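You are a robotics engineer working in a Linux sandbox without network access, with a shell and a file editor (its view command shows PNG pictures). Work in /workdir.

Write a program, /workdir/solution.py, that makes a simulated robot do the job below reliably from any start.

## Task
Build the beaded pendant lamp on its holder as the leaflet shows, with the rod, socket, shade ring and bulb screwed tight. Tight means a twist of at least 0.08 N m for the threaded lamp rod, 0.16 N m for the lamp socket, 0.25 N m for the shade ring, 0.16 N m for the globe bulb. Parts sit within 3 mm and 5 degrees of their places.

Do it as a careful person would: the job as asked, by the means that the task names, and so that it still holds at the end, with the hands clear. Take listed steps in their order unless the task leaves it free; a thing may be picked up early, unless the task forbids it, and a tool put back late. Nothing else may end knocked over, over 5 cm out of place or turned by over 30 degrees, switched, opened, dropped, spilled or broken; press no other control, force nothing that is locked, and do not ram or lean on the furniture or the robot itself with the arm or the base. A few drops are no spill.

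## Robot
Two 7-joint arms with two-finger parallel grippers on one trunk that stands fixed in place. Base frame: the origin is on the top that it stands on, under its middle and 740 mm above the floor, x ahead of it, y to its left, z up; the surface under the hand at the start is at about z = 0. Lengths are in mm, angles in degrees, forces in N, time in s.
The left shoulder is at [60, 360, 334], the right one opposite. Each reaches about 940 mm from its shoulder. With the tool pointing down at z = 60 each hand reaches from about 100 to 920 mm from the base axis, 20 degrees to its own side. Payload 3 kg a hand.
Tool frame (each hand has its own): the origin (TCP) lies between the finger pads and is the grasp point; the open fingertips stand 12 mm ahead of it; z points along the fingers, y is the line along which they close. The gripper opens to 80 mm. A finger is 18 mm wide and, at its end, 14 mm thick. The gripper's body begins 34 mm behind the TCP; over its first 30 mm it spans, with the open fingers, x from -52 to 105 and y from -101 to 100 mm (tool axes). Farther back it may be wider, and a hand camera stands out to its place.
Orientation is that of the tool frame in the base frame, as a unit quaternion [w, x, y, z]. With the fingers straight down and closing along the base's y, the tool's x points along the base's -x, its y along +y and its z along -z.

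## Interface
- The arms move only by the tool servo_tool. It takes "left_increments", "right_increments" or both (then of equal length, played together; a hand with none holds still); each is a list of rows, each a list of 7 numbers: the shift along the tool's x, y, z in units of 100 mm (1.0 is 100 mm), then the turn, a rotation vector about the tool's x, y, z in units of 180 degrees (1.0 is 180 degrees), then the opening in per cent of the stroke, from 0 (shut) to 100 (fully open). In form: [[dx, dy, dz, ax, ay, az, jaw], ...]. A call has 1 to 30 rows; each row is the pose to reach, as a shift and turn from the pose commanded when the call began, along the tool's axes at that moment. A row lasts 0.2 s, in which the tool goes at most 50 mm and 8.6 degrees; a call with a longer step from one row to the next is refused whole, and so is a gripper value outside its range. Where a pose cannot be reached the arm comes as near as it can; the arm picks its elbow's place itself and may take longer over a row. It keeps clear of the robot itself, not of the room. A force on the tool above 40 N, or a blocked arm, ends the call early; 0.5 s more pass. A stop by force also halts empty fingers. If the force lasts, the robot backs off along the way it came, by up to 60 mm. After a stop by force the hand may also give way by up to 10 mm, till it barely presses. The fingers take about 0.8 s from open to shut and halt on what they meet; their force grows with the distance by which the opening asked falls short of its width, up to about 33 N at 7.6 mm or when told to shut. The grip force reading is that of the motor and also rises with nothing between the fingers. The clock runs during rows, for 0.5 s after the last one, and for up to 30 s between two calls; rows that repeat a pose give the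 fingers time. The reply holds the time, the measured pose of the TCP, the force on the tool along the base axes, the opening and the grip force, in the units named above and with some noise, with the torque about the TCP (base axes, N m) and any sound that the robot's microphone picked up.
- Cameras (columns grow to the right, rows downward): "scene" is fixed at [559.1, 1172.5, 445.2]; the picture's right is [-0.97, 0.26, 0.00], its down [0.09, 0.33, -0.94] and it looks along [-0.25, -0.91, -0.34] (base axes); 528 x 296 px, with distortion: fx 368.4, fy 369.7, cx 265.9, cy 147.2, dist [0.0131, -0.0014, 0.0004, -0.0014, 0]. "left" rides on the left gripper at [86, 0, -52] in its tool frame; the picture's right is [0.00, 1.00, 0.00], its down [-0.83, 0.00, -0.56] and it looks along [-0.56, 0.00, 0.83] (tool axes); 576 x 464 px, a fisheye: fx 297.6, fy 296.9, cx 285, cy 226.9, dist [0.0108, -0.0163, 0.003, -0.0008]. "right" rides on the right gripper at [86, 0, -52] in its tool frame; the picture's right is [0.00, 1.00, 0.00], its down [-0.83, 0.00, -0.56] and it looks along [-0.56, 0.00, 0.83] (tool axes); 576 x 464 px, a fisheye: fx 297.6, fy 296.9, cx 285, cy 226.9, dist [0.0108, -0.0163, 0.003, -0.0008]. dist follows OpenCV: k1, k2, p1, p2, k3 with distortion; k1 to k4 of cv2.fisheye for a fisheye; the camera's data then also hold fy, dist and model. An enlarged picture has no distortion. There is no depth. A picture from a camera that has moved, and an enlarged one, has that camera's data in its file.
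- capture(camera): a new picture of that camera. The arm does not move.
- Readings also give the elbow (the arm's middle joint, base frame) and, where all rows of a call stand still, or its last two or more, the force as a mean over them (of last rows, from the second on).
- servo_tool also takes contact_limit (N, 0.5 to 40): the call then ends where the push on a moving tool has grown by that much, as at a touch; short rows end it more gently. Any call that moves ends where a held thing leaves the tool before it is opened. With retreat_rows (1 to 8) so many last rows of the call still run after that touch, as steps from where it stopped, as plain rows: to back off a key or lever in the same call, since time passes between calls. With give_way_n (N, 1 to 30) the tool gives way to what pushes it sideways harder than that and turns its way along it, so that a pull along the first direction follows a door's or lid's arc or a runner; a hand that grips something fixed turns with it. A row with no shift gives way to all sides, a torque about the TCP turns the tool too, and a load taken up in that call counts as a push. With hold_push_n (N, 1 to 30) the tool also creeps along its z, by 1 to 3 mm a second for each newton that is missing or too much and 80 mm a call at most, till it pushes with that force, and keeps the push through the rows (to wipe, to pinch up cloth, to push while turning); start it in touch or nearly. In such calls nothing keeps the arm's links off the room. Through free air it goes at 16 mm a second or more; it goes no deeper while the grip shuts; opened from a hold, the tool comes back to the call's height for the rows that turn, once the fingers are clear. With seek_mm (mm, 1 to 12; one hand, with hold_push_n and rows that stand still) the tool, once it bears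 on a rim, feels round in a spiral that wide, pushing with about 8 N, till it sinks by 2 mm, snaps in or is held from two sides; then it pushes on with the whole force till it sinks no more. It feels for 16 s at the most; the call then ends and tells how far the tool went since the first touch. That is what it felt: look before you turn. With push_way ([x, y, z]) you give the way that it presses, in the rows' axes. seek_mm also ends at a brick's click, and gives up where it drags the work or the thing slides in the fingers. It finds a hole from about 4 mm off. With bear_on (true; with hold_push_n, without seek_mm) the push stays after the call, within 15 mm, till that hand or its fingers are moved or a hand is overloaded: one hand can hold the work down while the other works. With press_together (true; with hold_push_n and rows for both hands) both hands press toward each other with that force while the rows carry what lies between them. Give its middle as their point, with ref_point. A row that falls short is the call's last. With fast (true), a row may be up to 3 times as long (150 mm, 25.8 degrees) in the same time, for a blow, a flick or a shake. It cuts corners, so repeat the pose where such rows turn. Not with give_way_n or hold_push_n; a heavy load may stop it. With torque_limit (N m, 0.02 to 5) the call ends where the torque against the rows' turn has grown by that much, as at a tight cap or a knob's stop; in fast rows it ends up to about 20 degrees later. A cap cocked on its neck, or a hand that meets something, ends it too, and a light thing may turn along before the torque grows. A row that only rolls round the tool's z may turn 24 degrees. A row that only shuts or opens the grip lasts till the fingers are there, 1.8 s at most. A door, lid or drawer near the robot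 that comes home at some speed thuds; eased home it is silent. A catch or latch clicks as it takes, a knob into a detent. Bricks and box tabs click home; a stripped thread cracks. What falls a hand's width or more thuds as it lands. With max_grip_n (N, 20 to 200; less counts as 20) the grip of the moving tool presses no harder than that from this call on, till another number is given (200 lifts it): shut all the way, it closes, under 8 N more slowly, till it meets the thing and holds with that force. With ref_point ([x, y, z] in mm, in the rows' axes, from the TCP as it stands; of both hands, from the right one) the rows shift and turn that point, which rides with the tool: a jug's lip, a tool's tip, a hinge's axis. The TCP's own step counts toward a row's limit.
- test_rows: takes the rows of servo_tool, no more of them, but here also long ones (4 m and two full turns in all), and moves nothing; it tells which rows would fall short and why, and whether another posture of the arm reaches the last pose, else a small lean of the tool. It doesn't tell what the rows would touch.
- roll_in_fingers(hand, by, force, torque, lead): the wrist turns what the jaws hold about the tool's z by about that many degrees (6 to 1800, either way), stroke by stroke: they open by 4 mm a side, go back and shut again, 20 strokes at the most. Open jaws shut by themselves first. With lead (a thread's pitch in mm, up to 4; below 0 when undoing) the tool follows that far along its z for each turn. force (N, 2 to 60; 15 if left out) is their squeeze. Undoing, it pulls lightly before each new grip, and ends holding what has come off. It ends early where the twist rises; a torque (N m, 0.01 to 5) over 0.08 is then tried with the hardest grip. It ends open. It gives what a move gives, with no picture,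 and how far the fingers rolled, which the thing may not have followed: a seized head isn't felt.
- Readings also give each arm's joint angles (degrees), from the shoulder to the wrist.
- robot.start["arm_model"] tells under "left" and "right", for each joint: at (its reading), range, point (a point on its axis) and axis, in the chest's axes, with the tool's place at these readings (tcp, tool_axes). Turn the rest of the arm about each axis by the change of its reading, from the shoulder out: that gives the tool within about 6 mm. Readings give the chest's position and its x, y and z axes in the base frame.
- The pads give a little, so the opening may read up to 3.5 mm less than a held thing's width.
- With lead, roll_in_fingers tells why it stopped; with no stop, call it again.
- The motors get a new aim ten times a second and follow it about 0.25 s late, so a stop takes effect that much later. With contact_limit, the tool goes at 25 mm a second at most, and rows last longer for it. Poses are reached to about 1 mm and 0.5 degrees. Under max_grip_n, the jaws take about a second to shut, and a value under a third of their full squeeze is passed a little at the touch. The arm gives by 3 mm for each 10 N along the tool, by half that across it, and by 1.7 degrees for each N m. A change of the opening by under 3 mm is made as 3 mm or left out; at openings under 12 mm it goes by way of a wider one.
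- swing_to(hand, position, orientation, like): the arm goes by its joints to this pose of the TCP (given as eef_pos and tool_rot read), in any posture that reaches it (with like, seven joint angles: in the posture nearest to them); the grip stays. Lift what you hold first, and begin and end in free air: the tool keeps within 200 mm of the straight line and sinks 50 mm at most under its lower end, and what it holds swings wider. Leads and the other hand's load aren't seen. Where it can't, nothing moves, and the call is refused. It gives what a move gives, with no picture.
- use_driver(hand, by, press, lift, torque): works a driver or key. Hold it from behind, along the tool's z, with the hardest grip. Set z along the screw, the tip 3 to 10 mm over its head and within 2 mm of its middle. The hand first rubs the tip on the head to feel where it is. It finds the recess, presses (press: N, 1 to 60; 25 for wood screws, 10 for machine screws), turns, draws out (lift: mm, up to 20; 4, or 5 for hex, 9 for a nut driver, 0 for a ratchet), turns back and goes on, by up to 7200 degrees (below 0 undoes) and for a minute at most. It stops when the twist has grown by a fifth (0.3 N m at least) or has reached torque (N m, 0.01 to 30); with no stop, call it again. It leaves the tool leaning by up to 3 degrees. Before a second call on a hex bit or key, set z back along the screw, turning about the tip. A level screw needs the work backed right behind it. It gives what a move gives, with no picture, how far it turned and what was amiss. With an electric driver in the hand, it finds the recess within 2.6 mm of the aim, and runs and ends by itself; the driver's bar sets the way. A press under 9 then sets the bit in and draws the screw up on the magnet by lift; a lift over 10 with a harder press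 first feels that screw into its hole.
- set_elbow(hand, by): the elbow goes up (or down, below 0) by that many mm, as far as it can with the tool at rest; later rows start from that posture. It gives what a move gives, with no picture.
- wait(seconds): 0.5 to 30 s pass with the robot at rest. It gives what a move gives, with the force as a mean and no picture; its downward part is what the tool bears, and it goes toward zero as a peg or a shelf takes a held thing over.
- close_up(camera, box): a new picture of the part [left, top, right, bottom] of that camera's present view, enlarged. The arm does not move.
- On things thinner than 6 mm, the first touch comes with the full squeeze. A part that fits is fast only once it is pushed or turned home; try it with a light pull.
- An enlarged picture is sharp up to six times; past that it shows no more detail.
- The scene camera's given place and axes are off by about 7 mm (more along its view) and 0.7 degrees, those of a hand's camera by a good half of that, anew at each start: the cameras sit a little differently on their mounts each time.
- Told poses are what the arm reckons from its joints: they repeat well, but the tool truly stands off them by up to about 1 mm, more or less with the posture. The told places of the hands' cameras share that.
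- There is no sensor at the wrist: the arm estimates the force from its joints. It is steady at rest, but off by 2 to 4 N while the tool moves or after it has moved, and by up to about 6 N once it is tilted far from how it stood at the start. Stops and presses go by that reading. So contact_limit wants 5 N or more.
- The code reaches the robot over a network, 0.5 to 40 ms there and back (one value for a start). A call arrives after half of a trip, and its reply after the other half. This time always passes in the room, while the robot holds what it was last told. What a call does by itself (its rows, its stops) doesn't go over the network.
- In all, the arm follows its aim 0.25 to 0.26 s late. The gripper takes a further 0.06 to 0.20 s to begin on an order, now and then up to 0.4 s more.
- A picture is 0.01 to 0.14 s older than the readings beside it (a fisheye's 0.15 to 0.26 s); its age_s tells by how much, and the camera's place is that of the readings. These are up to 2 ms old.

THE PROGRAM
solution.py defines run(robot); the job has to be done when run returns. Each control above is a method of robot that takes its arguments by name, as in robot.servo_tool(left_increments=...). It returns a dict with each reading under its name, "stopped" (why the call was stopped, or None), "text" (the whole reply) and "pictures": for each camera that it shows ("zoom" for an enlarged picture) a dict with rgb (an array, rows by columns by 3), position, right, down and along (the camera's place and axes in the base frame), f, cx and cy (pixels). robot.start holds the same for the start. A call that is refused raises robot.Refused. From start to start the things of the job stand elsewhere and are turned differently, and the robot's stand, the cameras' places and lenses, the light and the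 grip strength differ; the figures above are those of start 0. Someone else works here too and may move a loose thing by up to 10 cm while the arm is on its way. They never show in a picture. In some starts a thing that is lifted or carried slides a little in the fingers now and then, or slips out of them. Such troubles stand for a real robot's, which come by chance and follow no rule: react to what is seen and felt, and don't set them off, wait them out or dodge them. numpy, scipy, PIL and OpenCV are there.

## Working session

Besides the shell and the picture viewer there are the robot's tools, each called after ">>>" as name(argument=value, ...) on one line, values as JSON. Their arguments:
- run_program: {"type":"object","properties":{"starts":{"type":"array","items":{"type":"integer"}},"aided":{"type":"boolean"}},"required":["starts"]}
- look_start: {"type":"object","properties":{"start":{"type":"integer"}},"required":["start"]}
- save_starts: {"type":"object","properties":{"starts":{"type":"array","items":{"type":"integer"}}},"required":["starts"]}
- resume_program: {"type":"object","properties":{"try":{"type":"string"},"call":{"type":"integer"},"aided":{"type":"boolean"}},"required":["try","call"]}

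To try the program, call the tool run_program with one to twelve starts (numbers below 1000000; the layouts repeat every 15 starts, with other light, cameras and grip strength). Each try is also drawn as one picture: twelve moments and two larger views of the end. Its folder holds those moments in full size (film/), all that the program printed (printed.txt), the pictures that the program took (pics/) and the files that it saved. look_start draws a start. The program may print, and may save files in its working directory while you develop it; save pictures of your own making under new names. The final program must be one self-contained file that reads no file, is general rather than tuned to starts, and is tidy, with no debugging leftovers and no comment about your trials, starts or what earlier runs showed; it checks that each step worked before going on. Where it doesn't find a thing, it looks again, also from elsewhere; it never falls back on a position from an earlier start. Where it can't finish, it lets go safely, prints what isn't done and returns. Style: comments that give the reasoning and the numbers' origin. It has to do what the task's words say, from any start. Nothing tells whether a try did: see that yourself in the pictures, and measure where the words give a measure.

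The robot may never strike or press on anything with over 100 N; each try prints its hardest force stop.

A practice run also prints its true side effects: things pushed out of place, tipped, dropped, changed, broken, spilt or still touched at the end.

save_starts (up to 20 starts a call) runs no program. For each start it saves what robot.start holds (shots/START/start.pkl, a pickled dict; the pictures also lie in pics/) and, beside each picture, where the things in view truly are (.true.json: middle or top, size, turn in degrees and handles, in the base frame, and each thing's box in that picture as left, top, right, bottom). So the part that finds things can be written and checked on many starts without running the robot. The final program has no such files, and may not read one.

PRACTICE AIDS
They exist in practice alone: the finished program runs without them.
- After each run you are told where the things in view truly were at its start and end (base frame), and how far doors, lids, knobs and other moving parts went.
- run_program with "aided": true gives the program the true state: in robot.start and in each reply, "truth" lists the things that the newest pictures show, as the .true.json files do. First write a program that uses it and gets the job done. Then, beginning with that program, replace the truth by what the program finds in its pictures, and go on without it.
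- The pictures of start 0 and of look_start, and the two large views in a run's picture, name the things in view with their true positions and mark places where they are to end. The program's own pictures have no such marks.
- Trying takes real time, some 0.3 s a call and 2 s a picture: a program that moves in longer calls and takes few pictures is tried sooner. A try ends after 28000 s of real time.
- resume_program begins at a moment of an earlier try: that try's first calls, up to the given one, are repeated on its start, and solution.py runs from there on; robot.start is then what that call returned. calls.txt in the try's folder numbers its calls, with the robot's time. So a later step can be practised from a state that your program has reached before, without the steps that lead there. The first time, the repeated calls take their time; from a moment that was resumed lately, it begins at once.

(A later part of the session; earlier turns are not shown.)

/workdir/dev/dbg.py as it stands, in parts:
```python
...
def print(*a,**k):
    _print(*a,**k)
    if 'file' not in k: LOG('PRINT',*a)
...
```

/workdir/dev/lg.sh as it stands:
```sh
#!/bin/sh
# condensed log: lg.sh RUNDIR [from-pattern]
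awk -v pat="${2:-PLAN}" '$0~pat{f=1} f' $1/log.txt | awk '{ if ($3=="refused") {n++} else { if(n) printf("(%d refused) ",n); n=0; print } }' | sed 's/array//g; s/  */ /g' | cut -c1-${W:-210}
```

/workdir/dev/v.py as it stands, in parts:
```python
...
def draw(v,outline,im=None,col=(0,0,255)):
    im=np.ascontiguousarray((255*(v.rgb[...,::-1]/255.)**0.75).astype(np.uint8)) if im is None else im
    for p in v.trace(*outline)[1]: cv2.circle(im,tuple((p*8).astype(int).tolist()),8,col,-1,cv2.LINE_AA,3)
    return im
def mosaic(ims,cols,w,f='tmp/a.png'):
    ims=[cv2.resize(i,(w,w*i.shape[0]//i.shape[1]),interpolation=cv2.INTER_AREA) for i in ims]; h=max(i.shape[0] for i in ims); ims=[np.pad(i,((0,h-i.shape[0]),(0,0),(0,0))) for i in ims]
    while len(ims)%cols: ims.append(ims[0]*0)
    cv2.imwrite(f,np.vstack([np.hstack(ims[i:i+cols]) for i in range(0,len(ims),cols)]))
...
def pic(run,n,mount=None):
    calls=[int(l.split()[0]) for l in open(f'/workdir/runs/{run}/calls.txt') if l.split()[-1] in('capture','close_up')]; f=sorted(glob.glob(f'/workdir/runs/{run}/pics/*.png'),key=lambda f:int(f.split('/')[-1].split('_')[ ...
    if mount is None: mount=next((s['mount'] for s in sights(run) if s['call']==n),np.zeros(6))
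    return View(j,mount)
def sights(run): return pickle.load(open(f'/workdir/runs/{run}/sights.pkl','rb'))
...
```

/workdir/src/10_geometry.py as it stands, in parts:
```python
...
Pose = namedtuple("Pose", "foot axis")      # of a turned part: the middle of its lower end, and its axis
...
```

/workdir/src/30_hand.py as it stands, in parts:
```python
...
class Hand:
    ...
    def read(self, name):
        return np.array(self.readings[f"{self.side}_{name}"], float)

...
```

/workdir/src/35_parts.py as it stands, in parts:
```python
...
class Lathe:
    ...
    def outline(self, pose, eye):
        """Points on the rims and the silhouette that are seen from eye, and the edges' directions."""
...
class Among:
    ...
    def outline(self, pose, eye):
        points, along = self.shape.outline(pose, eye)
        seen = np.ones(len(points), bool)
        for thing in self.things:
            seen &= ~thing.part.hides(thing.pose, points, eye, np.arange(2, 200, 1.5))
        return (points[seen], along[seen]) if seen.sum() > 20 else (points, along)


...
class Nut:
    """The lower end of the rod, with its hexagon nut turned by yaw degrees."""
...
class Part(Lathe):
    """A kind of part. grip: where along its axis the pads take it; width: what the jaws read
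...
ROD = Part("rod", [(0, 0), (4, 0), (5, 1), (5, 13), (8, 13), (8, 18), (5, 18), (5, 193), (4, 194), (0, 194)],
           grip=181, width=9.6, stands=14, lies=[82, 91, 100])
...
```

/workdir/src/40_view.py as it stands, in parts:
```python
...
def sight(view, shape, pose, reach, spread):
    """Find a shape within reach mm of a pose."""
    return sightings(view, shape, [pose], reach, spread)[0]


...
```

>>> run_program(starts=[16,21,22,25,27,15], aided=true)

```text
start 16: the program ran to its end; ended at 1072 s after 675 calls; force stops 0; side effects: none; picture: runs/043_start16/film.png
truly, at the start (base frame, mm): pendant canopy middle [388.0, 480.0, 20.0], turned -80.0 degrees; brass collar middle [212.0, 157.0, 6.0], turned -63.0 degrees; large ribbed bead middle [356.0, 319.0, 21.0], turned -107.0 degrees; brass collar middle [220.0, 243.0, 6.0], turned -52.0 degrees; medium ribbed bead middle [212.0, 497.0, 18.0], turned -79.0 degrees; brass collar middle [296.0, 185.0, 6.0], turned -113.0 degrees; small ribbed bead middle [220.0, 385.0, 14.0], turned -76.0 degrees; socket cup middle [251.0, -178.0, 7.0], turned -102.0 degrees; drum shade middle [441.0, -191.0, 20.0], turned -90.0 degrees; threaded lamp rod middle [400.0, -314.0, 111.0], turned -90.0 degrees; lamp socket middle [325.0, -139.0, 24.0], turned -95.0 degrees; shade ring middle [290.0, -330.0, 7.0], turned -113.0 degrees; globe bulb middle [400.0, -372.0, 44.0], turned -90.0 degrees; leaflet middle [567.0, 123.0, 133.0], turned -89.0 degrees
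truly, at the end (base frame, mm): pendant canopy middle [270.0, 14.0, 38.0], turned -168.0 degrees; drum shade middle [270.0, 15.0, 239.0], turned 40.0 degrees; lamp socket middle [270.0, 15.0, 228.0], turned -125.0 degrees; shade ring middle [270.0, 15.0, 229.0], turned -114.0 degrees; globe bulb middle [270.0, 15.0, 268.0], turned 143.0 degrees; leaflet middle [567.0, 123.0, 133.0], turned -89.0 degrees
collar: it slipped out of the fingers
The lamp is built.
clock 1072 calls 675 real 1040 cpu 75

start 21: the program ran to its end; ended at 1233 s after 749 calls; force stops 1, the hardest at 60 N; side effects: none; picture: runs/043_start21/film.png
truly, at the start (base frame, mm): pendant canopy middle [447.0, 471.0, 20.0], turned -99.0 degrees; brass collar middle [274.0, 145.0, 6.0], turned -106.0 degrees; large ribbed bead middle [212.0, 287.0, 21.0], turned -62.0 degrees; brass collar middle [299.0, 248.0, 6.0], turned -83.0 degrees; brass collar middle [370.0, 31.0, 6.0], turned -73.0 degrees; small ribbed bead middle [303.0, 306.0, 14.0], turned -83.0 degrees; socket cup middle [283.0, -159.0, 7.0], turned -79.0 degrees; drum shade middle [422.0, -198.0, 20.0], turned -104.0 degrees; threaded lamp rod middle [400.0, -314.0, 111.0], turned -90.0 degrees; lamp socket middle [138.0, -246.0, 24.0], turned -93.0 degrees; shade ring middle [196.0, -372.0, 7.0], turned -118.0 degrees; globe bulb middle [400.0, -372.0, 44.0], turned -90.0 degrees; leaflet middle [536.0, 133.0, 133.0], turned -85.0 degrees
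truly, at the end (base frame, mm): pendant canopy middle [270.0, 15.0, 38.0], turned 175.0 degrees; brass collar middle [270.0, 15.0, 118.0], turned -35.0 degrees; large ribbed bead middle [270.0, 15.0, 91.0], turned -54.0 degrees; brass collar middle [270.0, 15.0, 165.0], turned -95.0 degrees; medium ribbed bead middle [270.0, 15.0, 142.0], turned -99.0 degrees; small ribbed bead middle [270.0, 16.0, 185.0], turned -94.0 degrees; socket cup middle [270.0, 15.0, 206.0], turned -71.0 degrees; drum shade middle [270.0, 15.0, 239.0], turned -67.0 degrees; lamp socket middle [270.0, 15.0, 228.0], turned -175.0 degrees; shade ring middle [270.0, 15.0, 229.0], turned -36.0 degrees; globe bulb middle [270.0, 15.0, 268.0], turned 158.0 degrees; leaflet middle [536.0, 133.0, 133.0], turned -85.0 degrees
large bead: it is no longer where it was
The lamp is built.
clock 1233 calls 737 real 1146 cpu 123

start 22: the program ran to its end; ended at 1110 s after 674 calls; force stops 0; side effects: none; picture: runs/043_start22/film.png
truly, at the start (base frame, mm): pendant canopy middle [403.0, 478.0, 20.0], turned -84.0 degrees; brass collar middle [374.0, 110.0, 6.0], turned -125.0 degrees; large ribbed bead middle [190.0, 285.0, 21.0], turned -93.0 degrees; brass collar middle [201.0, 218.0, 6.0], turned -105.0 degrees; medium ribbed bead middle [360.0, 348.0, 18.0], turned -127.0 degrees; brass collar middle [292.0, 176.0, 6.0], turned -56.0 degrees; small ribbed bead middle [244.0, 397.0, 14.0], turned -123.0 degrees; socket cup middle [234.0, -152.0, 7.0], turned -71.0 degrees; drum shade middle [495.0, -150.0, 20.0], turned -97.0 degrees; threaded lamp rod middle [400.0, -314.0, 111.0], turned -90.0 degrees; lamp socket middle [352.0, -185.0, 24.0], turned -91.0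 degrees; shade ring middle [191.0, -234.0, 7.0], turned -88.0 degrees; globe bulb middle [400.0, -372.0, 44.0], turned -90.0 degrees; leaflet middle [584.0, 212.0, 133.0], turned -89.0 degrees
truly, at the end (base frame, mm): pendant canopy middle [270.0, 14.0, 38.0], turned -127.0 degrees; brass collar middle [270.0, 15.0, 64.0], turned 169.0 degrees; large ribbed bead middle [270.0, 15.0, 91.0], turned -116.0 degrees; brass collar middle [270.0, 15.0, 165.0], turned -137.0 degrees; medium ribbed bead middle [270.0, 15.0, 142.0], turned -125.0 degrees; brass collar middle [270.0, 15.0, 118.0], turned -56.0 degrees; small ribbed bead middle [270.0, 15.0, 185.0], turned -45.0 degrees; socket cup middle [270.0, 15.0, 206.0], turned -177.0 degrees; drum shade middle [270.0, 15.0, 239.0], turned -49.0 degrees; threaded lamp rod middle [270.0, 15.0, 119.0], turned -42.0 degrees; lamp socket middle [270.0, 15.0, 228.0], turned -62.0 degrees; shade ring middle [270.0, 15.0, 229.0], turned 36.0 degrees; globe bulb middle [270.0, 15.0, 268.0], turned 158.0 degrees
large bead: it is no longer where it was
The lamp is built.
clock 1110 calls 674 real 1036 cpu 94

start 25: the program ran to its end; ended at 1035 s after 651 calls; force stops 0; side effects: none; picture: runs/043_start25/film.png
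truly, at the start (base frame, mm): pendant canopy middle [416.0, 483.0, 20.0], turned -100.0 degrees; brass collar middle [382.0, 125.0, 6.0], turned -81.0 degrees; large ribbed bead middle [218.0, 329.0, 21.0], turned -92.0 degrees; brass collar middle [209.0, 250.0, 6.0], turned -121.0 degrees; medium ribbed bead middle [264.0, 463.0, 18.0], turned -80.0 degrees; brass collar middle [272.0, 208.0, 6.0], turned -86.0 degrees; small ribbed bead middle [378.0, 303.0, 14.0], turned -64.0 degrees; socket cup middle [207.0, -105.0, 7.0], turned -114.0 degrees; drum shade middle [471.0, -159.0, 20.0], turned -83.0 degrees; threaded lamp rod middle [400.0, -314.0, 111.0], turned -90.0 degrees; lamp socket middle [264.0, -225.0, 24.0], turned -67.0 degrees; shade ring middle [274.0, -317.0, 7.0], turned -72.0 degrees; globe bulb middle [400.0, -372.0, 44.0], turned -90.0 degrees; leaflet middle [570.0, 149.0, 133.0], turned -89.0 degrees
truly, at the end (base frame, mm): pendant canopy middle [270.0, 16.0, 38.0], turned -178.0 degrees; drum shade middle [270.0, 14.0, 239.0], turned -43.0 degrees; lamp socket middle [270.0, 15.0, 228.0], turned -54.0 degrees; shade ring middle [270.0, 15.0, 229.0], turned -55.0 degrees; globe bulb middle [270.0, 15.0, 268.0], turned 150.0 degrees
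The lamp is built.
clock 1035 calls 650 real 975 cpu 62

start 27: the program ran to its end; ended at 1131 s after 753 calls; force stops 0; side effects: none; picture: runs/043_start27/film.png
truly, at the start (base frame, mm): pendant canopy middle [466.0, 463.0, 20.0], turned -58.0 degrees; brass collar middle [282.0, 119.0, 6.0], turned -106.0 degrees; large ribbed bead middle [364.0, 314.0, 21.0], turned -121.0 degrees; brass collar middle [237.0, 263.0, 6.0], turned -91.0 degrees; medium ribbed bead middle [286.0, 511.0, 18.0], turned -124.0 degrees; brass collar middle [341.0, 137.0, 6.0], turned -117.0 degrees; small ribbed bead middle [314.0, 406.0, 14.0], turned -78.0 degrees; socket cup middle [308.0, -144.0, 7.0], turned -65.0 degrees; drum shade middle [444.0, -183.0, 20.0], turned -75.0 degrees; threaded lamp rod middle [400.0, -314.0, 111.0], turned -90.0 degrees; lamp socket middle [164.0, -218.0, 24.0], turned -62.0 degrees; shade ring middle [290.0, -301.0, 7.0], turned -107.0 degrees; globe bulb middle [400.0, -372.0, 44.0], turned -90.0 degrees; leaflet middle [532.0, 144.0, 133.0], turned -94.0 degrees
truly, at the end (base frame, mm): pendant canopy middle [270.0, 14.0, 38.0], turned -139.0 degrees; large ribbed bead middle [270.0, 15.0, 91.0], turned 69.0 degrees; medium ribbed bead middle [270.0, 15.0, 142.0], turned -104.0 degrees; brass collar middle [270.0, 15.0, 118.0], turned -116.0 degrees; drum shade middle [270.0, 14.0, 239.0], turned -10.0 degrees; lamp socket middle [270.0, 15.0, 228.0], turned -30.0 degrees; shade ring middle [270.0, 15.0, 229.0], turned -102.0 degrees; globe bulb middle [270.0, 15.0, 268.0], turned 96.0 degrees; leaflet middle [532.0, 144.0, 133.0], turned -94.0 degrees
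The lamp is built.
clock 1131 calls 750 real 1101 cpu 84

start 15: the program ran to its end; ended at 1397 s after 731 calls; force stops 0; side effects: none; picture: runs/043_start15/film.png
truly, at the start (base frame, mm): pendant canopy middle [624.0, 490.0, 20.0], turned -132.0 degrees; brass collar middle [211.0, 384.0, 6.0], turned -171.0 degrees; large ribbed bead middle [474.0, 384.0, 21.0], turned -141.0 degrees; brass collar middle [374.0, 446.0, 6.0], turned -138.0 degrees; medium ribbed bead middle [546.0, 576.0, 18.0], turned -115.0 degrees; brass collar middle [368.0, 314.0, 6.0], turned -148.0 degrees; small ribbed bead middle [346.0, 549.0, 14.0], turned -106.0 degrees; socket cup middle [89.0, 144.0, 7.0], turned -164.0 degrees; drum shade middle [185.0, 1.0, 20.0], turned -142.0 degrees; threaded lamp rod middle [61.0, -81.0, 111.0], turned -135.0 degrees; globe bulb middle [20.0, -122.0, 44.0], turned -135.0 degrees; leaflet middle [471.0, 152.0, 133.0], turned -136.0 degrees
truly, at the end (base frame, mm): pendant canopy middle [202.0, 244.0, 38.0], turned -157.0 degrees; brass collar middle [202.0, 244.0, 64.0], turned 79.0 degrees; large ribbed bead middle [201.0, 245.0, 91.0], turned 101.0 degrees; brass collar middle [202.0, 244.0, 165.0], turned -179.0 degrees; medium ribbed bead middle [201.0, 243.0, 142.0], turned 146.0 degrees; brass collar middle [202.0, 244.0, 118.0], turned -125.0 degrees; small ribbed bead middle [201.0, 244.0, 185.0], turned -173.0 degrees; socket cup middle [201.0, 244.0, 206.0], turned 128.0 degrees; drum shade middle [202.0, 244.0, 239.0], turned -151.0 degrees; lamp socket middle [202.0, 244.0, 228.0], turned -27.0 degrees; shade ring middle [202.0, 244.0, 229.0], turned -62.0 degrees; globe bulb middle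 [202.0, 244.0, 268.0], turned 85.0 degrees; leaflet middle [471.0, 152.0, 133.0], turned -136.0 degrees
shade ring: the left arm finds no way to it
The lamp is built.
clock 1397 calls 723 real 1312 cpu 170
```

```bash
cd /workdir
W=230 dev/lg.sh runs/043_start21 | grep -n -i "force\|PLAN\|PRINT\|contact\|met " | cut -c1-230; echo; W=200 dev/lg.sh runs/043_start15 "PLAN shade ring" | head -40
```

```text
1:[97 84s] PLAN rod [ 399.7 -314.2 14. ] left (0, True)
9:[130 122s] servo_tool left [269.7, 16.5, 209.7] w 9.4 F [1.1, -8.6, -1.5] stopped in row 6 (left hand): the force on the tool passed its limit at 60 N (the readings are from after the 
18:[153 289s] PLAN canopy [448.3 471.4 0.3] left (0, True)
28:[191 332s] PLAN collar [371.2 32.3 0.2] left (20, True)
38:[225 374s] PLAN large bead [212.8 287.4 -0.1] right (0, True)
41:[234 386s] PRINT large bead: it is no longer where it was
46:[245 397s] PLAN large bead [146.9 243.6 0. ] left (60, True)
56:[284 452s] PLAN collar [274.3 146.7 0.1] right (0, True)
65:[320 489s] PLAN medium bead [149. 461.9 -0.2] left (47, True)
74:[386 580s] PLAN collar [300.2 248. -0.1] right (0, True)
83:[419 615s] PLAN small bead [304.5 306.7 -0.2] right (0, True)
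92:[458 652s] PLAN socket cup [ 283.4 -158.3 -0.3] left (0, True)
101:[493 690s] PLAN socket [ 138.2 -245.7 -0.2] left (-30, True)
115:[547 866s] PLAN shade [ 423.3 -197.3 -0.1] right (0, True)
124:[588 906s] PLAN shade ring [ 196.3 -372. 0.2] right (47, False)
130:[617 956s] servo_tool right [475.0, -154.1, 21.1] w 49.2 F [-1.5, -1.3, -0.8] stopped in row 9 (right hand): the force on the tool changed by as much as was asked; the commanded pose now l 
132:[620 959s] PLAN shade ring [ 470. -150. 0.] right (0, True)
139:[656 996s] servo_tool right [269.0, 14.9, 241.5] w 49.7 F [0.6, -4.4, 1.0] stopped in row 15 (right hand): the force on the tool changed by as much as was asked; the commanded pose now 
147:[681 1106s] PLAN bulb [ 400.1 -371.4 6.6] right (0, True)
160:[737 1233s] PRINT The lamp is built.

[560 943s] PLAN shade ring [-110.3 -4.8 0.2] None (0, False)
[563 962s] travel failed left [-149.9 12.9 87.6 70.1 2.7 90. -46.7] [ 12.8 -43.2 120.2 139.8 26.2 31.2 92.7]
[565 968s] travel failed left [-149.9 12.9 87.6 70.1 2.8 90. -46.7] [ 30.5 -82.7 105.7 134.7 71.3 60.8 65.7]
[567 975s] travel failed left [-150. 12.9 87.6 70.1 2.8 90. -46.7] [ -29.3 -21.8 155.6 135.3 3.5 50.2 -197. ]
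[568 980s] travel failed left [-150. 12.9 87.6 70.1 2.8 90. -46.7] [ 29.5 -83.1 101.3 132.2 67.7 85.9 111.4]
[568 980s] come_to left None NOT FIRST
[568 980s] PRINT shade ring: the left arm finds no way to it
[571 985s] PLAN shade ring [-110.3 -4.8 0.2] None (0, False)
[573 1003s] travel failed left [-112.4 25.9 70.6 38.2 -15.1 107.9 -39.2] [ 26.2 -68.8 109.9 135.9 60.3 49.1 70.9]
[579 1017s] come_to left (58, ([-134.8, -48. , 21. ]), ([-154., 84., -68., 133., 76., 56., 64.]), 'off', 2) NOT FIRST
[582 1018s] sight close_in shade ring pic 582 0.82 [-109.4 -4.7 1.3] d [0.9 0. 1.1] tilt 0.0 ('shade ring', [-110.0, -3.0, 7.0], 0)
[597 1047s] come_to right (15, ([-281. , -45. , 323.5]), ([ 30., -19., 107., 110., -1., 95., -16.]), 'off', 0) 
[597 1047s] look_from [-215. -15. 0.] ('right', ([-281.1, -44.8, 323.4]))
[600 1048s] suspects shade ring pic 599 [(600, 163, 'm163 s0.88 [-190.2 22.8 0.6] [-0.0, -0.01, 1.0]')]
[601 1048s] note shade ring m149 s0.85 [-190.1 22.9 0.2] [-0.0, -0.0, 1.0] True
[601 1048s] PLAN shade ring [-190.1 22.9 0.2] right (0, True)
[606 1056s] come_to right (25, ([-190.1, 22.9, 13.7]), ([ 6., -47., 127., 136., 75., 37., 55.]), 'off', 0) 
[609 1057s] sight close_in shade ring pic 609 0.89 [-190.1 22.8 1.1] d [ 0.1 -0.1 0.9] tilt 0.0 ('shade ring', [-191.0, 24.0, 7.0], 0)
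(3 refused) [625 1084s] come_to right (24, ([202.5, 243.2, 242. ]), ([-48., -34., 116., 107., 35., 61., -55.]), 'off', 0) NOT FIRST
[628 1085s] sight see_lamp socket pic 628 0.38 [202.7 244.3 203.9] d [ 0.1 1. -0.1] tilt 0.0 ('lamp socket', [202.0, 244.0, 228.0], 0)
[632 1087s] sight see_hold shade ring pic 632 0.70 [204.5 241.4 283.7] d [ 1.9 -1.8 -0.2] tilt 0.1 ('shade ring', [203.0, 242.0, 289.0], 0)
[632 1087s] hold [ 2.5 -1.2 12.7] [-0.001, -0.009, -1.0] w 50.5
[636 1093s] let go at [202.4 244.2 229.3]
[641 1097s] sight check_seat shade ring pic 641 0.84 [202.9 243.4 229.5] d [0.3 0.1 1.5] tilt 0.1 ('shade ring', [202.0, 244.0, 235.0], 0)
[646 1105s] come_to right (20, ([202.6, 243.3, 241.5]), ([-48., -34., 117., 107., 35., 61., -84.]), 'off', 0) 
[649 1106s] sight close_in shade ring pic 649 0.77 [202.7 243.6 229. ] d [0.1 0.3 1. ] tilt 0.0 ('shade ring', [202.0, 244.0, 235.0], 0)
[652 1172s] roll_in_fingers right [201.3, 243.5, 238.3] w 64.5 F [1.3, 0.8, 0.6] 570.0 7
[653 1239s] roll_in_fingers right [201.1, 244.4, 236.6] w 64.3 F [0.3, -0.1, 1.2] the twist at the wrist rose to the torque asked for 519.0 8
[658 1242s] sight check_seat shade ring pic 658 0.68 [203. 243.5 223.2] d [0.4 0.2 1.2] tilt 0.2 ('shade ring', [202.0, 244.0, 229.0], 0)
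[658 1242s] PLAN bulb [ 22.2 -124. 5.6] right (0, True)
[659 1246s] travel failed right [-45.3 -30.3 112.7 104. 29.9 66.3 -63.8] [ -32.8 -11.4 123.2 155.4 -151.8 -20.5 16.3]
[660 1249s] travel failed right [-45.2 -30.4 112.7 104. 30. 66.3 -63.8] [ -33.7 -11.2 124.4 155.3 -152.7 -20.4 -162.7]
[660 1249s] travel failed right [-45.2 -30.4 112.7 104. 30. 66.3 -63.8] [ -17. -18.9 103.5 158.6 -131.2 -24.7 -96.9]
[661 1255s] travel failed right [-45.2 -30.3 112.7 103.9 29.9 66.4 -63.8] [ -16. -19.8 102.2 159. -129.4 -25.3 81.1]
[669 1268s] come_to right (54, ([ 20.7, -127.7, 58.6]), ([ -54., -15., 142., 157., -140., -14., -199.]), 'off', 2) NOT FIRST
[672 1269s] sight close_in bulb pic 672 0.67 [ 21.4 -121.6 6.1] d [-0.8 2.4 0.5] tilt 0.0 ('globe bulb', [20.0, -122.0, 44.0], 0)
(1 refused) [687 1292s] come_to right (25, ([204.1, 239.1, 292.9]), ([ 16., 33., 71., 105., -34., 68., -12.]), 'off', 2) NOT FIRST
[690 1293s] sight see_lamp socket pic 690 0.67 [202.6 244.1 204.1] d [0. 0.8 0.1] tilt 0.0 ('lamp socket', [202.0, 244.0, 228.0], 0)
[695 1296s] sight see_hold bulb pic 695 0.75 [203.6 244. 284.4] d [0.8 0.4 0.1] tilt 1.7 ('globe bulb', [203.0, 243.0, 322.0], 1)
[695 1296s] hold [-4.5 -0.8 52.3] [0.031, -0.01, -0.999] w 45.6
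```

```bash
cd /workdir && W=420 dev/lg.sh runs/043_start21 | sed -n 1,18p; grep -h "passed its limit" runs/0[34]*/log.txt | cut -c1-150 | head; sed -n 125,135p runs/043_start21/calls.txt; cat runs/043_start21/printed.txt | head
```

```text
[97 84s] PLAN rod [ 399.7 -314.2 14. ] left (0, True)
[103 98s] come_to left (19, ([ 399.3, -314.4, 195. ]), ([ 56., 47., 10., 69., -9., 65., -11.]), 'off', 1) 
[105 99s] sight close_in rod pic 105 0.69 [ 400.3 -314.1 13.8] d [ 0.6 0.2 -0.2] tilt 0.2 ('threaded lamp rod', [400.0, -314.0, 111.0], 0)
[114 110s] come_to left (19, ([270.2, 15.2, 210.9]), ([ 56., -13., 3., 154., 1., 40., -12.]), 'off', 0) 
[119 112s] sight see_lamp bush pic 119 0.84 [270.2 15.5 0.4] d [0.2 0.1 0.4] tilt 0.0 ('brass collar', [370.0, 31.0, 6.0], 0)
[123 116s] sight see_hold rod pic 123 0.50 [271.1 10.2 62.7] d [ 1.4 -4.9 2.8] tilt 0.6 ('threaded lamp rod', [269.0, 15.0, 156.0], 0)
[126 118s] sight see_hold nut pic 126 0.84 [269.6 16.8 62. ] d [ 0.6 0.1 -0.1] tilt 2.0 ('threaded lamp rod', [270.0, 15.0, 156.0], 0)
[126 118s] hold [ 1.9 -0. 178.8] [-0.035, -0.003, -0.999] w 9.4
[130 122s] servo_tool left [269.7, 16.5, 209.7] w 9.4 F [1.1, -8.6, -1.5] stopped in row 6 (left hand): the force on the tool passed its limit at 60 N (the readings are from after the 
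[130 122s] let go at [270.9 12.2 31. ]
[135 126s] sight check_seat rod pic 135 0.69 [270.7 14.9 26.9] d [ 0.4 -0.5 -1.1] tilt 0.3 ('threaded lamp rod', [270.0, 15.0, 125.0], 0)
[141 131s] come_to left (16, ([270.2, 15.5, 209. ]), ([ 54., -13., 5., 154., 2., 39., -11.]), 'off', 1) 
[143 132s] sight close_in rod pic 143 0.61 [270. 15.3 27.7] d [-0.2 -0.1 -0.3] tilt 0.2 ('threaded lamp rod', [270.0, 15.0, 125.0], 0)
[146 203s] roll_in_fingers left [269.8, 15.2, 205.6] w 17.5 F [0.9, -0.2, 0.4] 1120.0 7
[147 263s] roll_in_fingers left [269.8, 14.7, 204.8] w 17.5 F [0.7, 0.9, 0.9] 900.0 6
[148 287s] roll_in_fingers left [270.1, 15.5, 204.4] w 17.5 F [-0.2, -0.2, 1.0] the twist at the wrist rose to the torque asked for 135.0 3
[153 289s] sight check_seat rod pic 153 0.76 [269.5 15.6 21.9] d [-0.7 0.1 -0.1] tilt 0.3 ('threaded lamp rod', [270.0, 15.0, 119.0], 0)
[153 289s] PLAN canopy [448.3 471.4 0.3] left (0, True)
[130 122s]    servo_tool left [269.7, 16.5, 209.7] w 9.4 F [1.1, -8.6, -1.5] stopped in row 6 (left hand): the force on the tool passed its limit at 6
125 117.6 s capture
126 117.7 s close_up
127 118.7 s servo_tool
128 119.4 s servo_tool
129 120.1 s servo_tool
130 121.9 s servo_tool
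131 123.8 s servo_tool
132 125.3 s servo_tool
133 126.3 s wait
134 126.3 s capture
135 126.3 s close_up
large bead: it is no longer where it was
The lamp is built.
clock 1233 calls 737 real 1146 cpu 123
```

```bash
cd /workdir && for r in runs/03[78]_* runs/043_*; do echo $r; grep -m3 -A0 "see_hold rod\|see_hold nut\|  hold \[" $r/log.txt | sed 's/array//g; s/  */ /g; s/threaded lamp rod//; s/sight see_hold//' | cut -c1-130; done 2>/dev/null
cat > dev/t35.py <<'EOF'
exec(open('dev/v.py').read())
ims=[]
for run in sys.argv[1:]:
    for s in [s for s in sights(run) if s['who']=='see_hold'][:2]:
        v=pic(run,s['call']); sh=ROD if s['name']=='rod' else Nut.SHAFT
        im=draw(v,sh.outline(Pose(*s['guess']),v.place),None,(0,255,0)); ims.append(draw(v,sh.outline(Pose(*s['pose']),v.place),im))
mosaic(ims,4,480)
EOF
python dev/t35.py 043_start21 043_start22
```

```text
runs/037_start15
[143 147s]  rod pic 143 0.70 [202.9 243.8 58.8] d [-0.1 0.8 -1. ] tilt 0.8 ('', [202.0, 244.0, 156.0], 0)
[146 148s]  nut pic 146 0.85 [202.4 243.3 58.8] d [-0.6 -0.4 0.6] tilt 0.9 ('', [202.0, 244.0, 156.0], 0)
[146 148s] hold [ 0.5 -0.6 182.1] [-0.017, -0.002, -1.0] w 9.8
runs/037_start18
[138 135s]  rod pic 138 0.71 [202.1 244. 58.5] d [ 0.3 1.6 -1.4] tilt 0.6 ('', [201.0, 243.0, 157.0], 0)
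[141 136s]  nut pic 141 0.89 [201.8 243.1 58.8] d [-0.3 -0.8 0.7] tilt 0.7 ('', [201.0, 243.0, 157.0], 0)
[141 136s] hold [ 0.5 -0.4 181.5] [-0.017, -0.003, -1.0] w 9.9
runs/037_start21
[118 114s]  rod pic 118 0.70 [270.8 14.2 57.4] d [ 0.4 -1.1 -2.2] tilt 1.1 ('', [270.0, 15.0, 156.0], 0)
[121 115s]  nut pic 121 0.90 [271.3 14.3 56.7] d [0.5 0.1 0.6] tilt 1.1 ('', [270.0, 15.0, 156.0], 0)
[121 115s] hold [ -0.7 0.3 184.4] [-0.021, -0.006, -1.0] w 9.4
runs/037_start24
[119 112s]  rod pic 119 0.65 [268.1 12.3 58.7] d [-1. -1. -1.3] tilt 0.4 ('', [269.0, 15.0, 157.0], 0)
[122 113s]  nut pic 122 0.87 [268.2 13.4 58.6] d [0.1 1.1 0.6] tilt 0.6 ('', [269.0, 15.0, 157.0], 0)
[122 113s] hold [ 0.9 -0.8 182.3] [-0.019, -0.004, -1.0] w 9.7
runs/038_start17
[124 117s]  rod pic 124 0.59 [267. 15.1 57.9] d [-1.4 -1.3 -2.1] tilt 1.2 ('', [268.0, 14.0, 156.0], 0)
[127 118s]  nut pic 127 0.88 [267.7 15.3 57.6] d [0.7 0.2 1. ] tilt 1.3 ('', [268.0, 14.0, 156.0], 0)
[127 118s] hold [ -0.3 0.1 183.9] [-0.021, -0.001, -1.0] w 9.5
runs/038_start19
[124 117s]  rod pic 124 0.66 [270.2 13.2 58.8] d [ 0.6 -1.4 -0.9] tilt 0.3 ('', [270.0, 15.0, 157.0], 1)
[127 118s]  nut pic 127 0.87 [270.6 14. 58.9] d [0.3 0.8 0.7] tilt 0.5 ('', [270.0, 16.0, 157.0], 1)
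[127 118s] hold [ -0.6 -0.8 182. ] [-0.011, 0.0, -1.0] w 9.4
runs/038_start20
[130 118s]  rod pic 130 0.60 [269.3 11.8 57.2] d [-1.1 -2.9 -2.6] tilt 1.1 ('', [270.0, 15.0, 157.0], 0)
[133 119s]  nut pic 133 0.88 [269.5 13. 56.3] d [0.2 1.2 0.6] tilt 1.1 ('', [270.0, 15.0, 157.0], 0)
[133 119s] hold [ -0.8 -0.5 185. ] [-0.02, -0.001, -1.0] w 9.6
runs/038_start22
[129 113s]  rod pic 129 0.65 [267.4 12.6 58.9] d [-1.7 -1.7 -0.9] tilt 0.9 ('', [269.0, 14.0, 157.0], 0)
[132 114s]  nut pic 132 0.84 [267.8 13.4 58.8] d [0.4 0.8 0.5] tilt 0.9 ('', [269.0, 14.0, 157.0], 0)
[132 114s] hold [ -0.8 -0.7 182.6] [-0.011, 0.001, -1.0] w 9.5
runs/038_start23
[133 116s]  rod pic 133 0.70 [271.6 15. 58.3] d [ 0.3 0. -1.4] tilt 1.6 ('', [271.0, 17.0, 157.0], 0)
[136 118s]  nut pic 136 0.88 [271.9 15.4 58.6] d [0.3 0.4 1. ] tilt 1.7 ('', [271.0, 17.0, 157.0], 0)
[136 118s] hold [ 1.9 0.5 182.3] [-0.037, -0.001, -0.999] w 9.6
runs/038_start36
[121 113s]  rod pic 121 0.66 [269.5 11.5 58.6] d [-0.2 -1.5 -1.4] tilt 0.4 ('', [269.0, 14.0, 157.0], 0)
[124 114s]  nut pic 124 0.85 [269.7 12.1 58.6] d [0.2 0.7 0.4] tilt 0.5 ('', [269.0, 14.0, 157.0], 0)
[124 114s] hold [ -0.2 -0.6 181.7] [-0.014, -0.002, -1.0] w 9.6
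runs/043_start15
[132 140s]  rod pic 132 0.70 [204.1 244.2 57.8] d [ 0.8 1.7 -1.9] tilt 1.1 ('', [203.0, 244.0, 156.0], 0)
[135 141s]  nut pic 135 0.82 [203.8 243.7 58.2] d [-0.3 -0.5 0.4] tilt 1.2 ('', [203.0, 244.0, 156.0], 0)
[135 141s] hold [ -0.4 -0.7 182.5] [-0.019, -0.005, -1.0] w 9.7
runs/043_start16
[141 124s]  rod pic 141 0.65 [268.4 12.6 59.4] d [ 0.9 -1.9 -0.7] tilt 0.3 ('', [269.0, 14.0, 157.0], 0)
[144 126s]  nut pic 144 0.88 [268.2 13.7 59.6] d [-0.3 1.2 0.2] tilt 0.4 ('', [269.0, 14.0, 157.0], 0)
[144 126s] hold [ -0.4 -0.6 181.8] [-0.012, -0.003, -1.0] w 9.6
runs/043_start21
[123 116s]  rod pic 123 0.50 [271.1 10.2 62.7] d [ 1.4 -4.9 2.8] tilt 0.6 ('', [269.0, 15.0, 156.0], 0)
[126 118s]  nut pic 126 0.84 [269.6 16.8 62. ] d [ 0.6 0.1 -0.1] tilt 2.0 ('', [270.0, 15.0, 156.0], 0)
[126 118s] hold [ 1.9 -0. 178.8] [-0.035, -0.003, -0.999] w 9.4
runs/043_start22
[138 125s]  rod pic 138 0.55 [272.3 16.2 57.1] d [ 3. 1.8 -2.6] tilt 0.6 ('', [270.0, 15.0, 156.0], 0)
[141 127s]  nut pic 141 0.86 [270.5 16.1 57.3] d [-1.8 -0.1 0.3] tilt 0.7 ('', [270.0, 15.0, 156.0], 0)
[141 127s] hold [ -0.8 -0.1 182.9] [-0.024, -0.002, -1.0] w 9.5
runs/043_start25
[129 121s]  rod pic 129 0.72 [267.5 13.5 58.8] d [-1.6 -0.7 -1.5] tilt 0.9 ('', [269.0, 15.0, 157.0], 0)
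[132 122s]  nut pic 132 0.84 [267.9 14. 59.3] d [0.4 0.5 0.5] tilt 0.9 ('', [269.0, 15.0, 157.0], 0)
[132 122s] hold [ 1. -0.8 181.7] [-0.018, -0.003, -1.0] w 9.6
runs/043_start27
[223 196s]  rod pic 223 0.68 [269.3 14.6 59.1] d [-1. -0.5 -1.3] tilt 1.0 ('', [269.0, 15.0, 157.0], 0)
[226 197s]  nut pic 226 0.88 [269.7 15. 59.9] d [0.4 0.3 0.8] tilt 1.1 ('', [269.0, 15.0, 157.0], 0)
[226 197s] hold [ 0.8 -0.7 181.4] [-0.022, -0.001, -1.0] w 9.7
```

View /workdir/tmp/a.png

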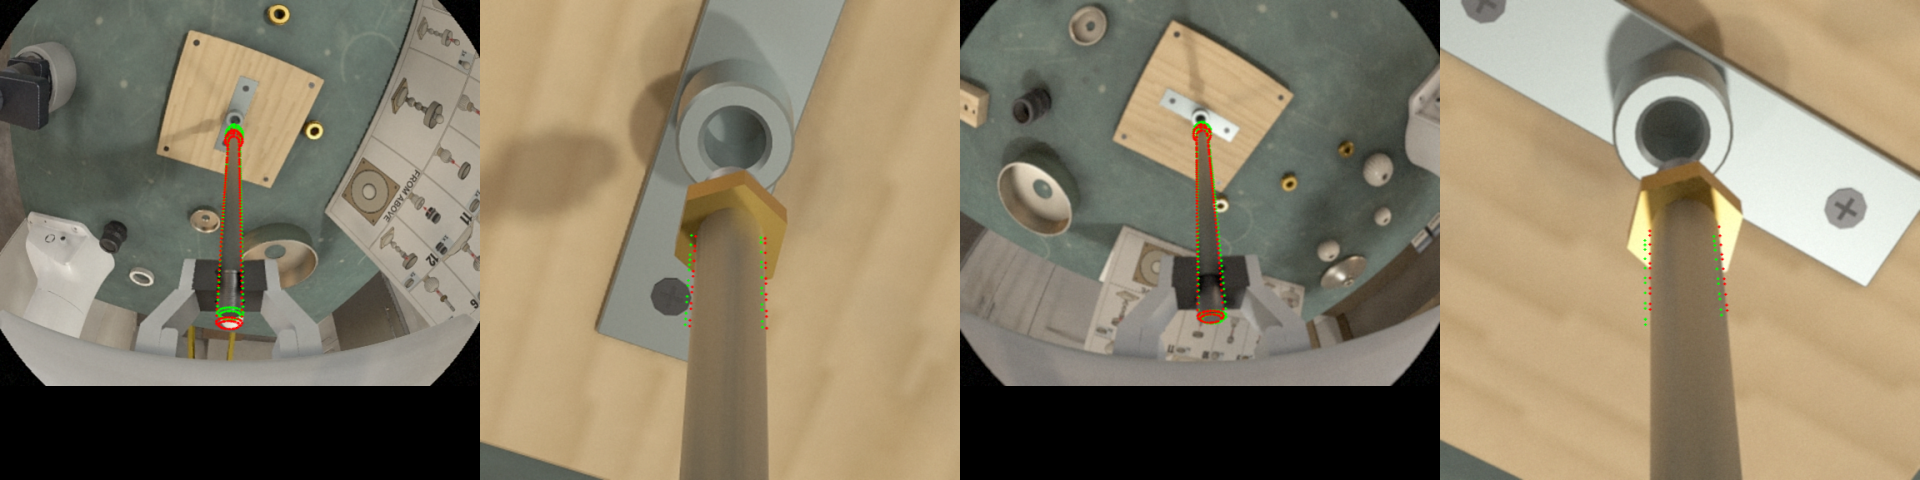

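```bash
cd /workdir && cat > dev/t36.py <<'EOF'
import pickle,glob,numpy as np
np.set_printoptions(precision=1,suppress=True)
n=0; D={}
for f in sorted(glob.glob('runs/03[78]_*/sights.pkl')+glob.glob('runs/043_*/sights.pkl')):
    for s in pickle.load(open(f,'rb')):
        if s['who']=='see_hold' and s['name']!='nut':
            d=s['pose'][0]-s['guess'][0]; t=np.degrees(np.arccos(min(1,s['pose'][1]@s['guess'][1]))); n+=1
            D.setdefault(s['name'],[]).append([np.hypot(*d[:2]),d[2],t,s['score']])
            if abs(d[2])>2.5 or np.hypot(*d[:2])>4 or t>4: print(f[5:17],s['call'],s['name'],d,round(t,1),round(s['score'],2))
print(n)
np.set_printoptions(precision=2)
for k,v in D.items(): print(k,len(v),np.median(v,0),np.std(v,0))
EOF
python dev/t36.py
```

```text
037_start18/ 694 shade ring [-0.  -2.3 -6.9] 3.1 0.44
037_start18/ 694 shade ring [ 3.6 -7.7 -1.5] 3.5 0.31
037_start18/ 694 shade ring [ 2.1 -4.7 -4.7] 3.9 0.33
037_start18/ 694 shade ring [ 1.9 -4.1 -6.5] 5.7 0.4
037_start18/ 694 shade ring [ 1.8 -3.5 -6.7] 3.9 0.45
037_start18/ 694 shade ring [ 1.1  0.1 -8.9] 1.3 0.75
037_start18/ 694 shade ring [ 1.   0.8 -8.8] 1.7 0.75
037_start18/ 694 shade ring [ 1.7  0.6 -8.8] 3.5 0.59
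037_start18/ 694 shade ring [-10.7   2.1   0.5] 2.1 0.21
037_start18/ 694 shade ring [-13.    2.4  -0.9] 5.1 0.31
037_start18/ 762 bulb [-0.8 -3.1  1.9] 4.0 0.76
037_start21/ 324 medium bead [-2.4  0.7 -3.5] 0.5 0.59
038_start17/ 251 large bead [-6.  -0.3  0.1] 0.3 0.72
038_start17/ 536 shade [ 3.4 -5.  -4. ] 1.5 0.16
038_start17/ 536 shade [ 2.3 -4.4 -2.2] 1.0 0.22
038_start17/ 536 shade [-4.5  3.1  0.4] 5.7 0.48
038_start17/ 536 shade [-5.8  3.6  2.8] 0.8 0.18
038_start17/ 536 shade [-3.9  2.7  3.5] 1.6 0.09
038_start17/ 536 shade [ 2.7 -0.2 -5.4] 0.7 0.14
038_start17/ 579 shade ring [-0.1  0.9 -4.2] 1.6 0.68
038_start19/ 448 socket cup [ 2.5 -4.  -4.9] 2.4 0.26
038_start19/ 448 socket cup [ 1.4 -3.6 -3.3] 0.6 0.32
038_start19/ 448 socket cup [-2.   0.8 -2.5] 3.9 0.39
038_start19/ 448 socket cup [ 0.  -1.4  0.1] 5.8 0.63
038_start19/ 448 socket cup [-1.3  0.8  0.3] 5.9 0.61
038_start19/ 448 socket cup [-1.2  0.8 -0.6] 5.3 0.38
038_start19/ 448 socket cup [-6.9  3.7  2.4] 1.3 0.17
038_start19/ 448 socket cup [-3.5  4.7  4.7] 3.9 0.26
038_start20/ 130 rod [-1.1 -2.9 -2.6] 1.1 0.6
038_start22/ 428 medium bead [ 1.2  9.7 -2.6] 3.7 0.27
038_start22/ 446 medium bead [0.8 0.8 1.1] 6.5 0.48
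038_start22/ 446 medium bead [-2.6  0.2 -4.2] 2.1 0.19
038_start22/ 463 medium bead [-1.  -0.2  2.4] 6.4 0.39
038_start22/ 463 medium bead [ 1.3 -0.3 -4.4] 2.2 0.27
043_start16/ 289 large bead [-1.8 -1.2  0.7] 5.1 0.59
043_start16/ 565 shade [-3.7 -1.7 -1.1] 0.7 0.65
043_start21/ 123 rod [ 1.4 -4.9  2.8] 0.6 0.5
043_start21/ 218 collar [-0.7 -0.  -3.8] 0.3 0.82
043_start22/ 138 rod [ 3.   1.8 -2.6] 0.5 0.55
043_start22/ 471 socket cup [-2.6 -1.6 -3.1] 2.1 0.56
043_start27/ 351 large bead [ 0.9 -0.4  0.6] 4.0 0.8
293
rod 16 [ 1.69 -1.39  0.76  0.66] [1.12 1.19 0.35 0.06]
canopy 16 [1.29 0.17 0.25 0.68] [0.38 0.41 0.81 0.03]
collar 47 [0.89 0.36 0.24 0.78] [0.47 0.79 0.14 0.04]
large bead 16 [1.24 0.17 0.34 0.69] [1.29 0.52 1.43 0.1 ]
medium bead 81 [ 1.41 -0.39  1.32  0.44] [1.28 1.22 1.24 0.13]
small bead 15 [1.05 0.38 0.41 0.71] [0.48 0.43 0.39 0.05]
socket cup 25 [1.14 0.17 0.56 0.62] [1.84 1.84 1.87 0.16]
socket 14 [0.75 0.31 0.19 0.77] [0.59 0.28 0.14 0.04]
shade 24 [ 2.61 -0.63  0.69  0.55] [1.61 1.79 1.28 0.18]
shade ring 25 [ 1.59 -0.68  1.27  0.7 ] [3.25 3.3  1.72 0.19]
bulb 14 [ 2.1  -0.24  2.    0.69] [0.95 0.87 0.78 0.04]
```

```bash
cd /workdir && cat > dev/t37.py <<'EOF'
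exec(open('dev/v.py').read())
np.set_printoptions(precision=1,floatmode='fixed')
CAM=np.c_[[0,1,0],[-0.83,0,-0.56],[-0.56,0,0.83]]
R=[r[5:] for r in sorted(glob.glob('runs/03[78]_*')+glob.glob('runs/043_*'))]
S=[(r,[s for s in sights(r) if s['who']=='see_hold'][0]) for r in R]; V=[pic(r,s['call']) for r,s in S]
for rad in map(float,sys.argv[1:]):
    sh=Part("rod",[(0,0),(4,0),(rad,1),(rad,13),(8,13),(8,18),(rad,18),(rad,193),(rad-1,194),(0,194)],181,9.6); out=[]
    for (r,s),v in zip(S,V):
        T=v.told_axes@CAM.T; p=Pose(*s['guess']); g=sight(v,sh,p,6,(3,3,2)); f=g.pose
        out.append([*((f.foot+181*f.axis-p.foot-181*p.axis)@T),*((f.foot-p.foot)@T)[:2],g.score*10])
    out=np.array(out); print(rad,'mean',out.mean(0),'sd',out.std(0)); print('  x',out[:,0]); print('  z',out[:,2])
EOF
python dev/t37.py 5 4.9 4.8 4.7
```

```text
5.0 mean [-3.5 -0.8  1.3 -1.4 -0.9  6.5] sd [1.0 0.4 1.2 1.3 0.8 0.6]
  x [-3.0 -2.5 -4.6 -2.0 -4.2 -2.6 -4.9 -3.3 -5.1 -3.1 -4.1 -2.2 -3.4 -5.1 -2.6 -2.9]
  z [ 1.1  1.4  2.2  1.3  2.2  1.0  2.7  1.0  1.5  1.4  1.9  0.7 -2.8  2.7  1.5  1.4]
4.9 mean [-1.9 -0.8  0.8 -0.7 -0.8  6.7] sd [0.9 0.4 0.6 0.9 0.8 0.4]
  x [-2.1 -1.0 -2.8 -0.9 -2.7 -1.4 -2.6 -2.0 -3.1 -1.5 -2.5 -0.9 -3.1 -3.1 -0.6 -0.5]
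  z [ 0.6  0.7  1.3  0.6 -0.1  0.4  1.5  0.5  0.8  0.7  1.2 -0.1  2.2  1.6  0.4  0.3]
4.8 mean [-0.2 -0.8 -0.0 -0.3 -0.8  6.8] sd [0.9 0.5 0.6 0.9 0.8 0.4]
  x [ 0.1  0.3 -0.7  1.0 -0.7  0.1 -0.3  0.3 -1.8 -0.1 -0.8  0.2 -1.1 -1.7  0.9  1.3]
  z [-0.3  0.1  0.2 -0.3 -1.1 -0.3  0.5 -0.7  0.3  0.1  0.4 -0.7  1.1  0.9 -0.5 -0.5]
4.7 mean [ 1.7 -0.9 -1.1  0.1 -0.8  6.8] sd [1.1 0.5 0.7 0.8 0.8 0.4]
  x [ 1.9  1.2  0.9  3.6  1.8  1.9  1.7  2.5  0.2  1.2 -0.1  2.3  0.8  0.2  3.0  3.3]
  z [-1.1 -0.4 -0.7 -1.6 -2.2 -1.1 -0.4 -1.7 -0.5 -0.5 -1.4 -1.9  0.1 -0.1 -1.8 -1.5]
```

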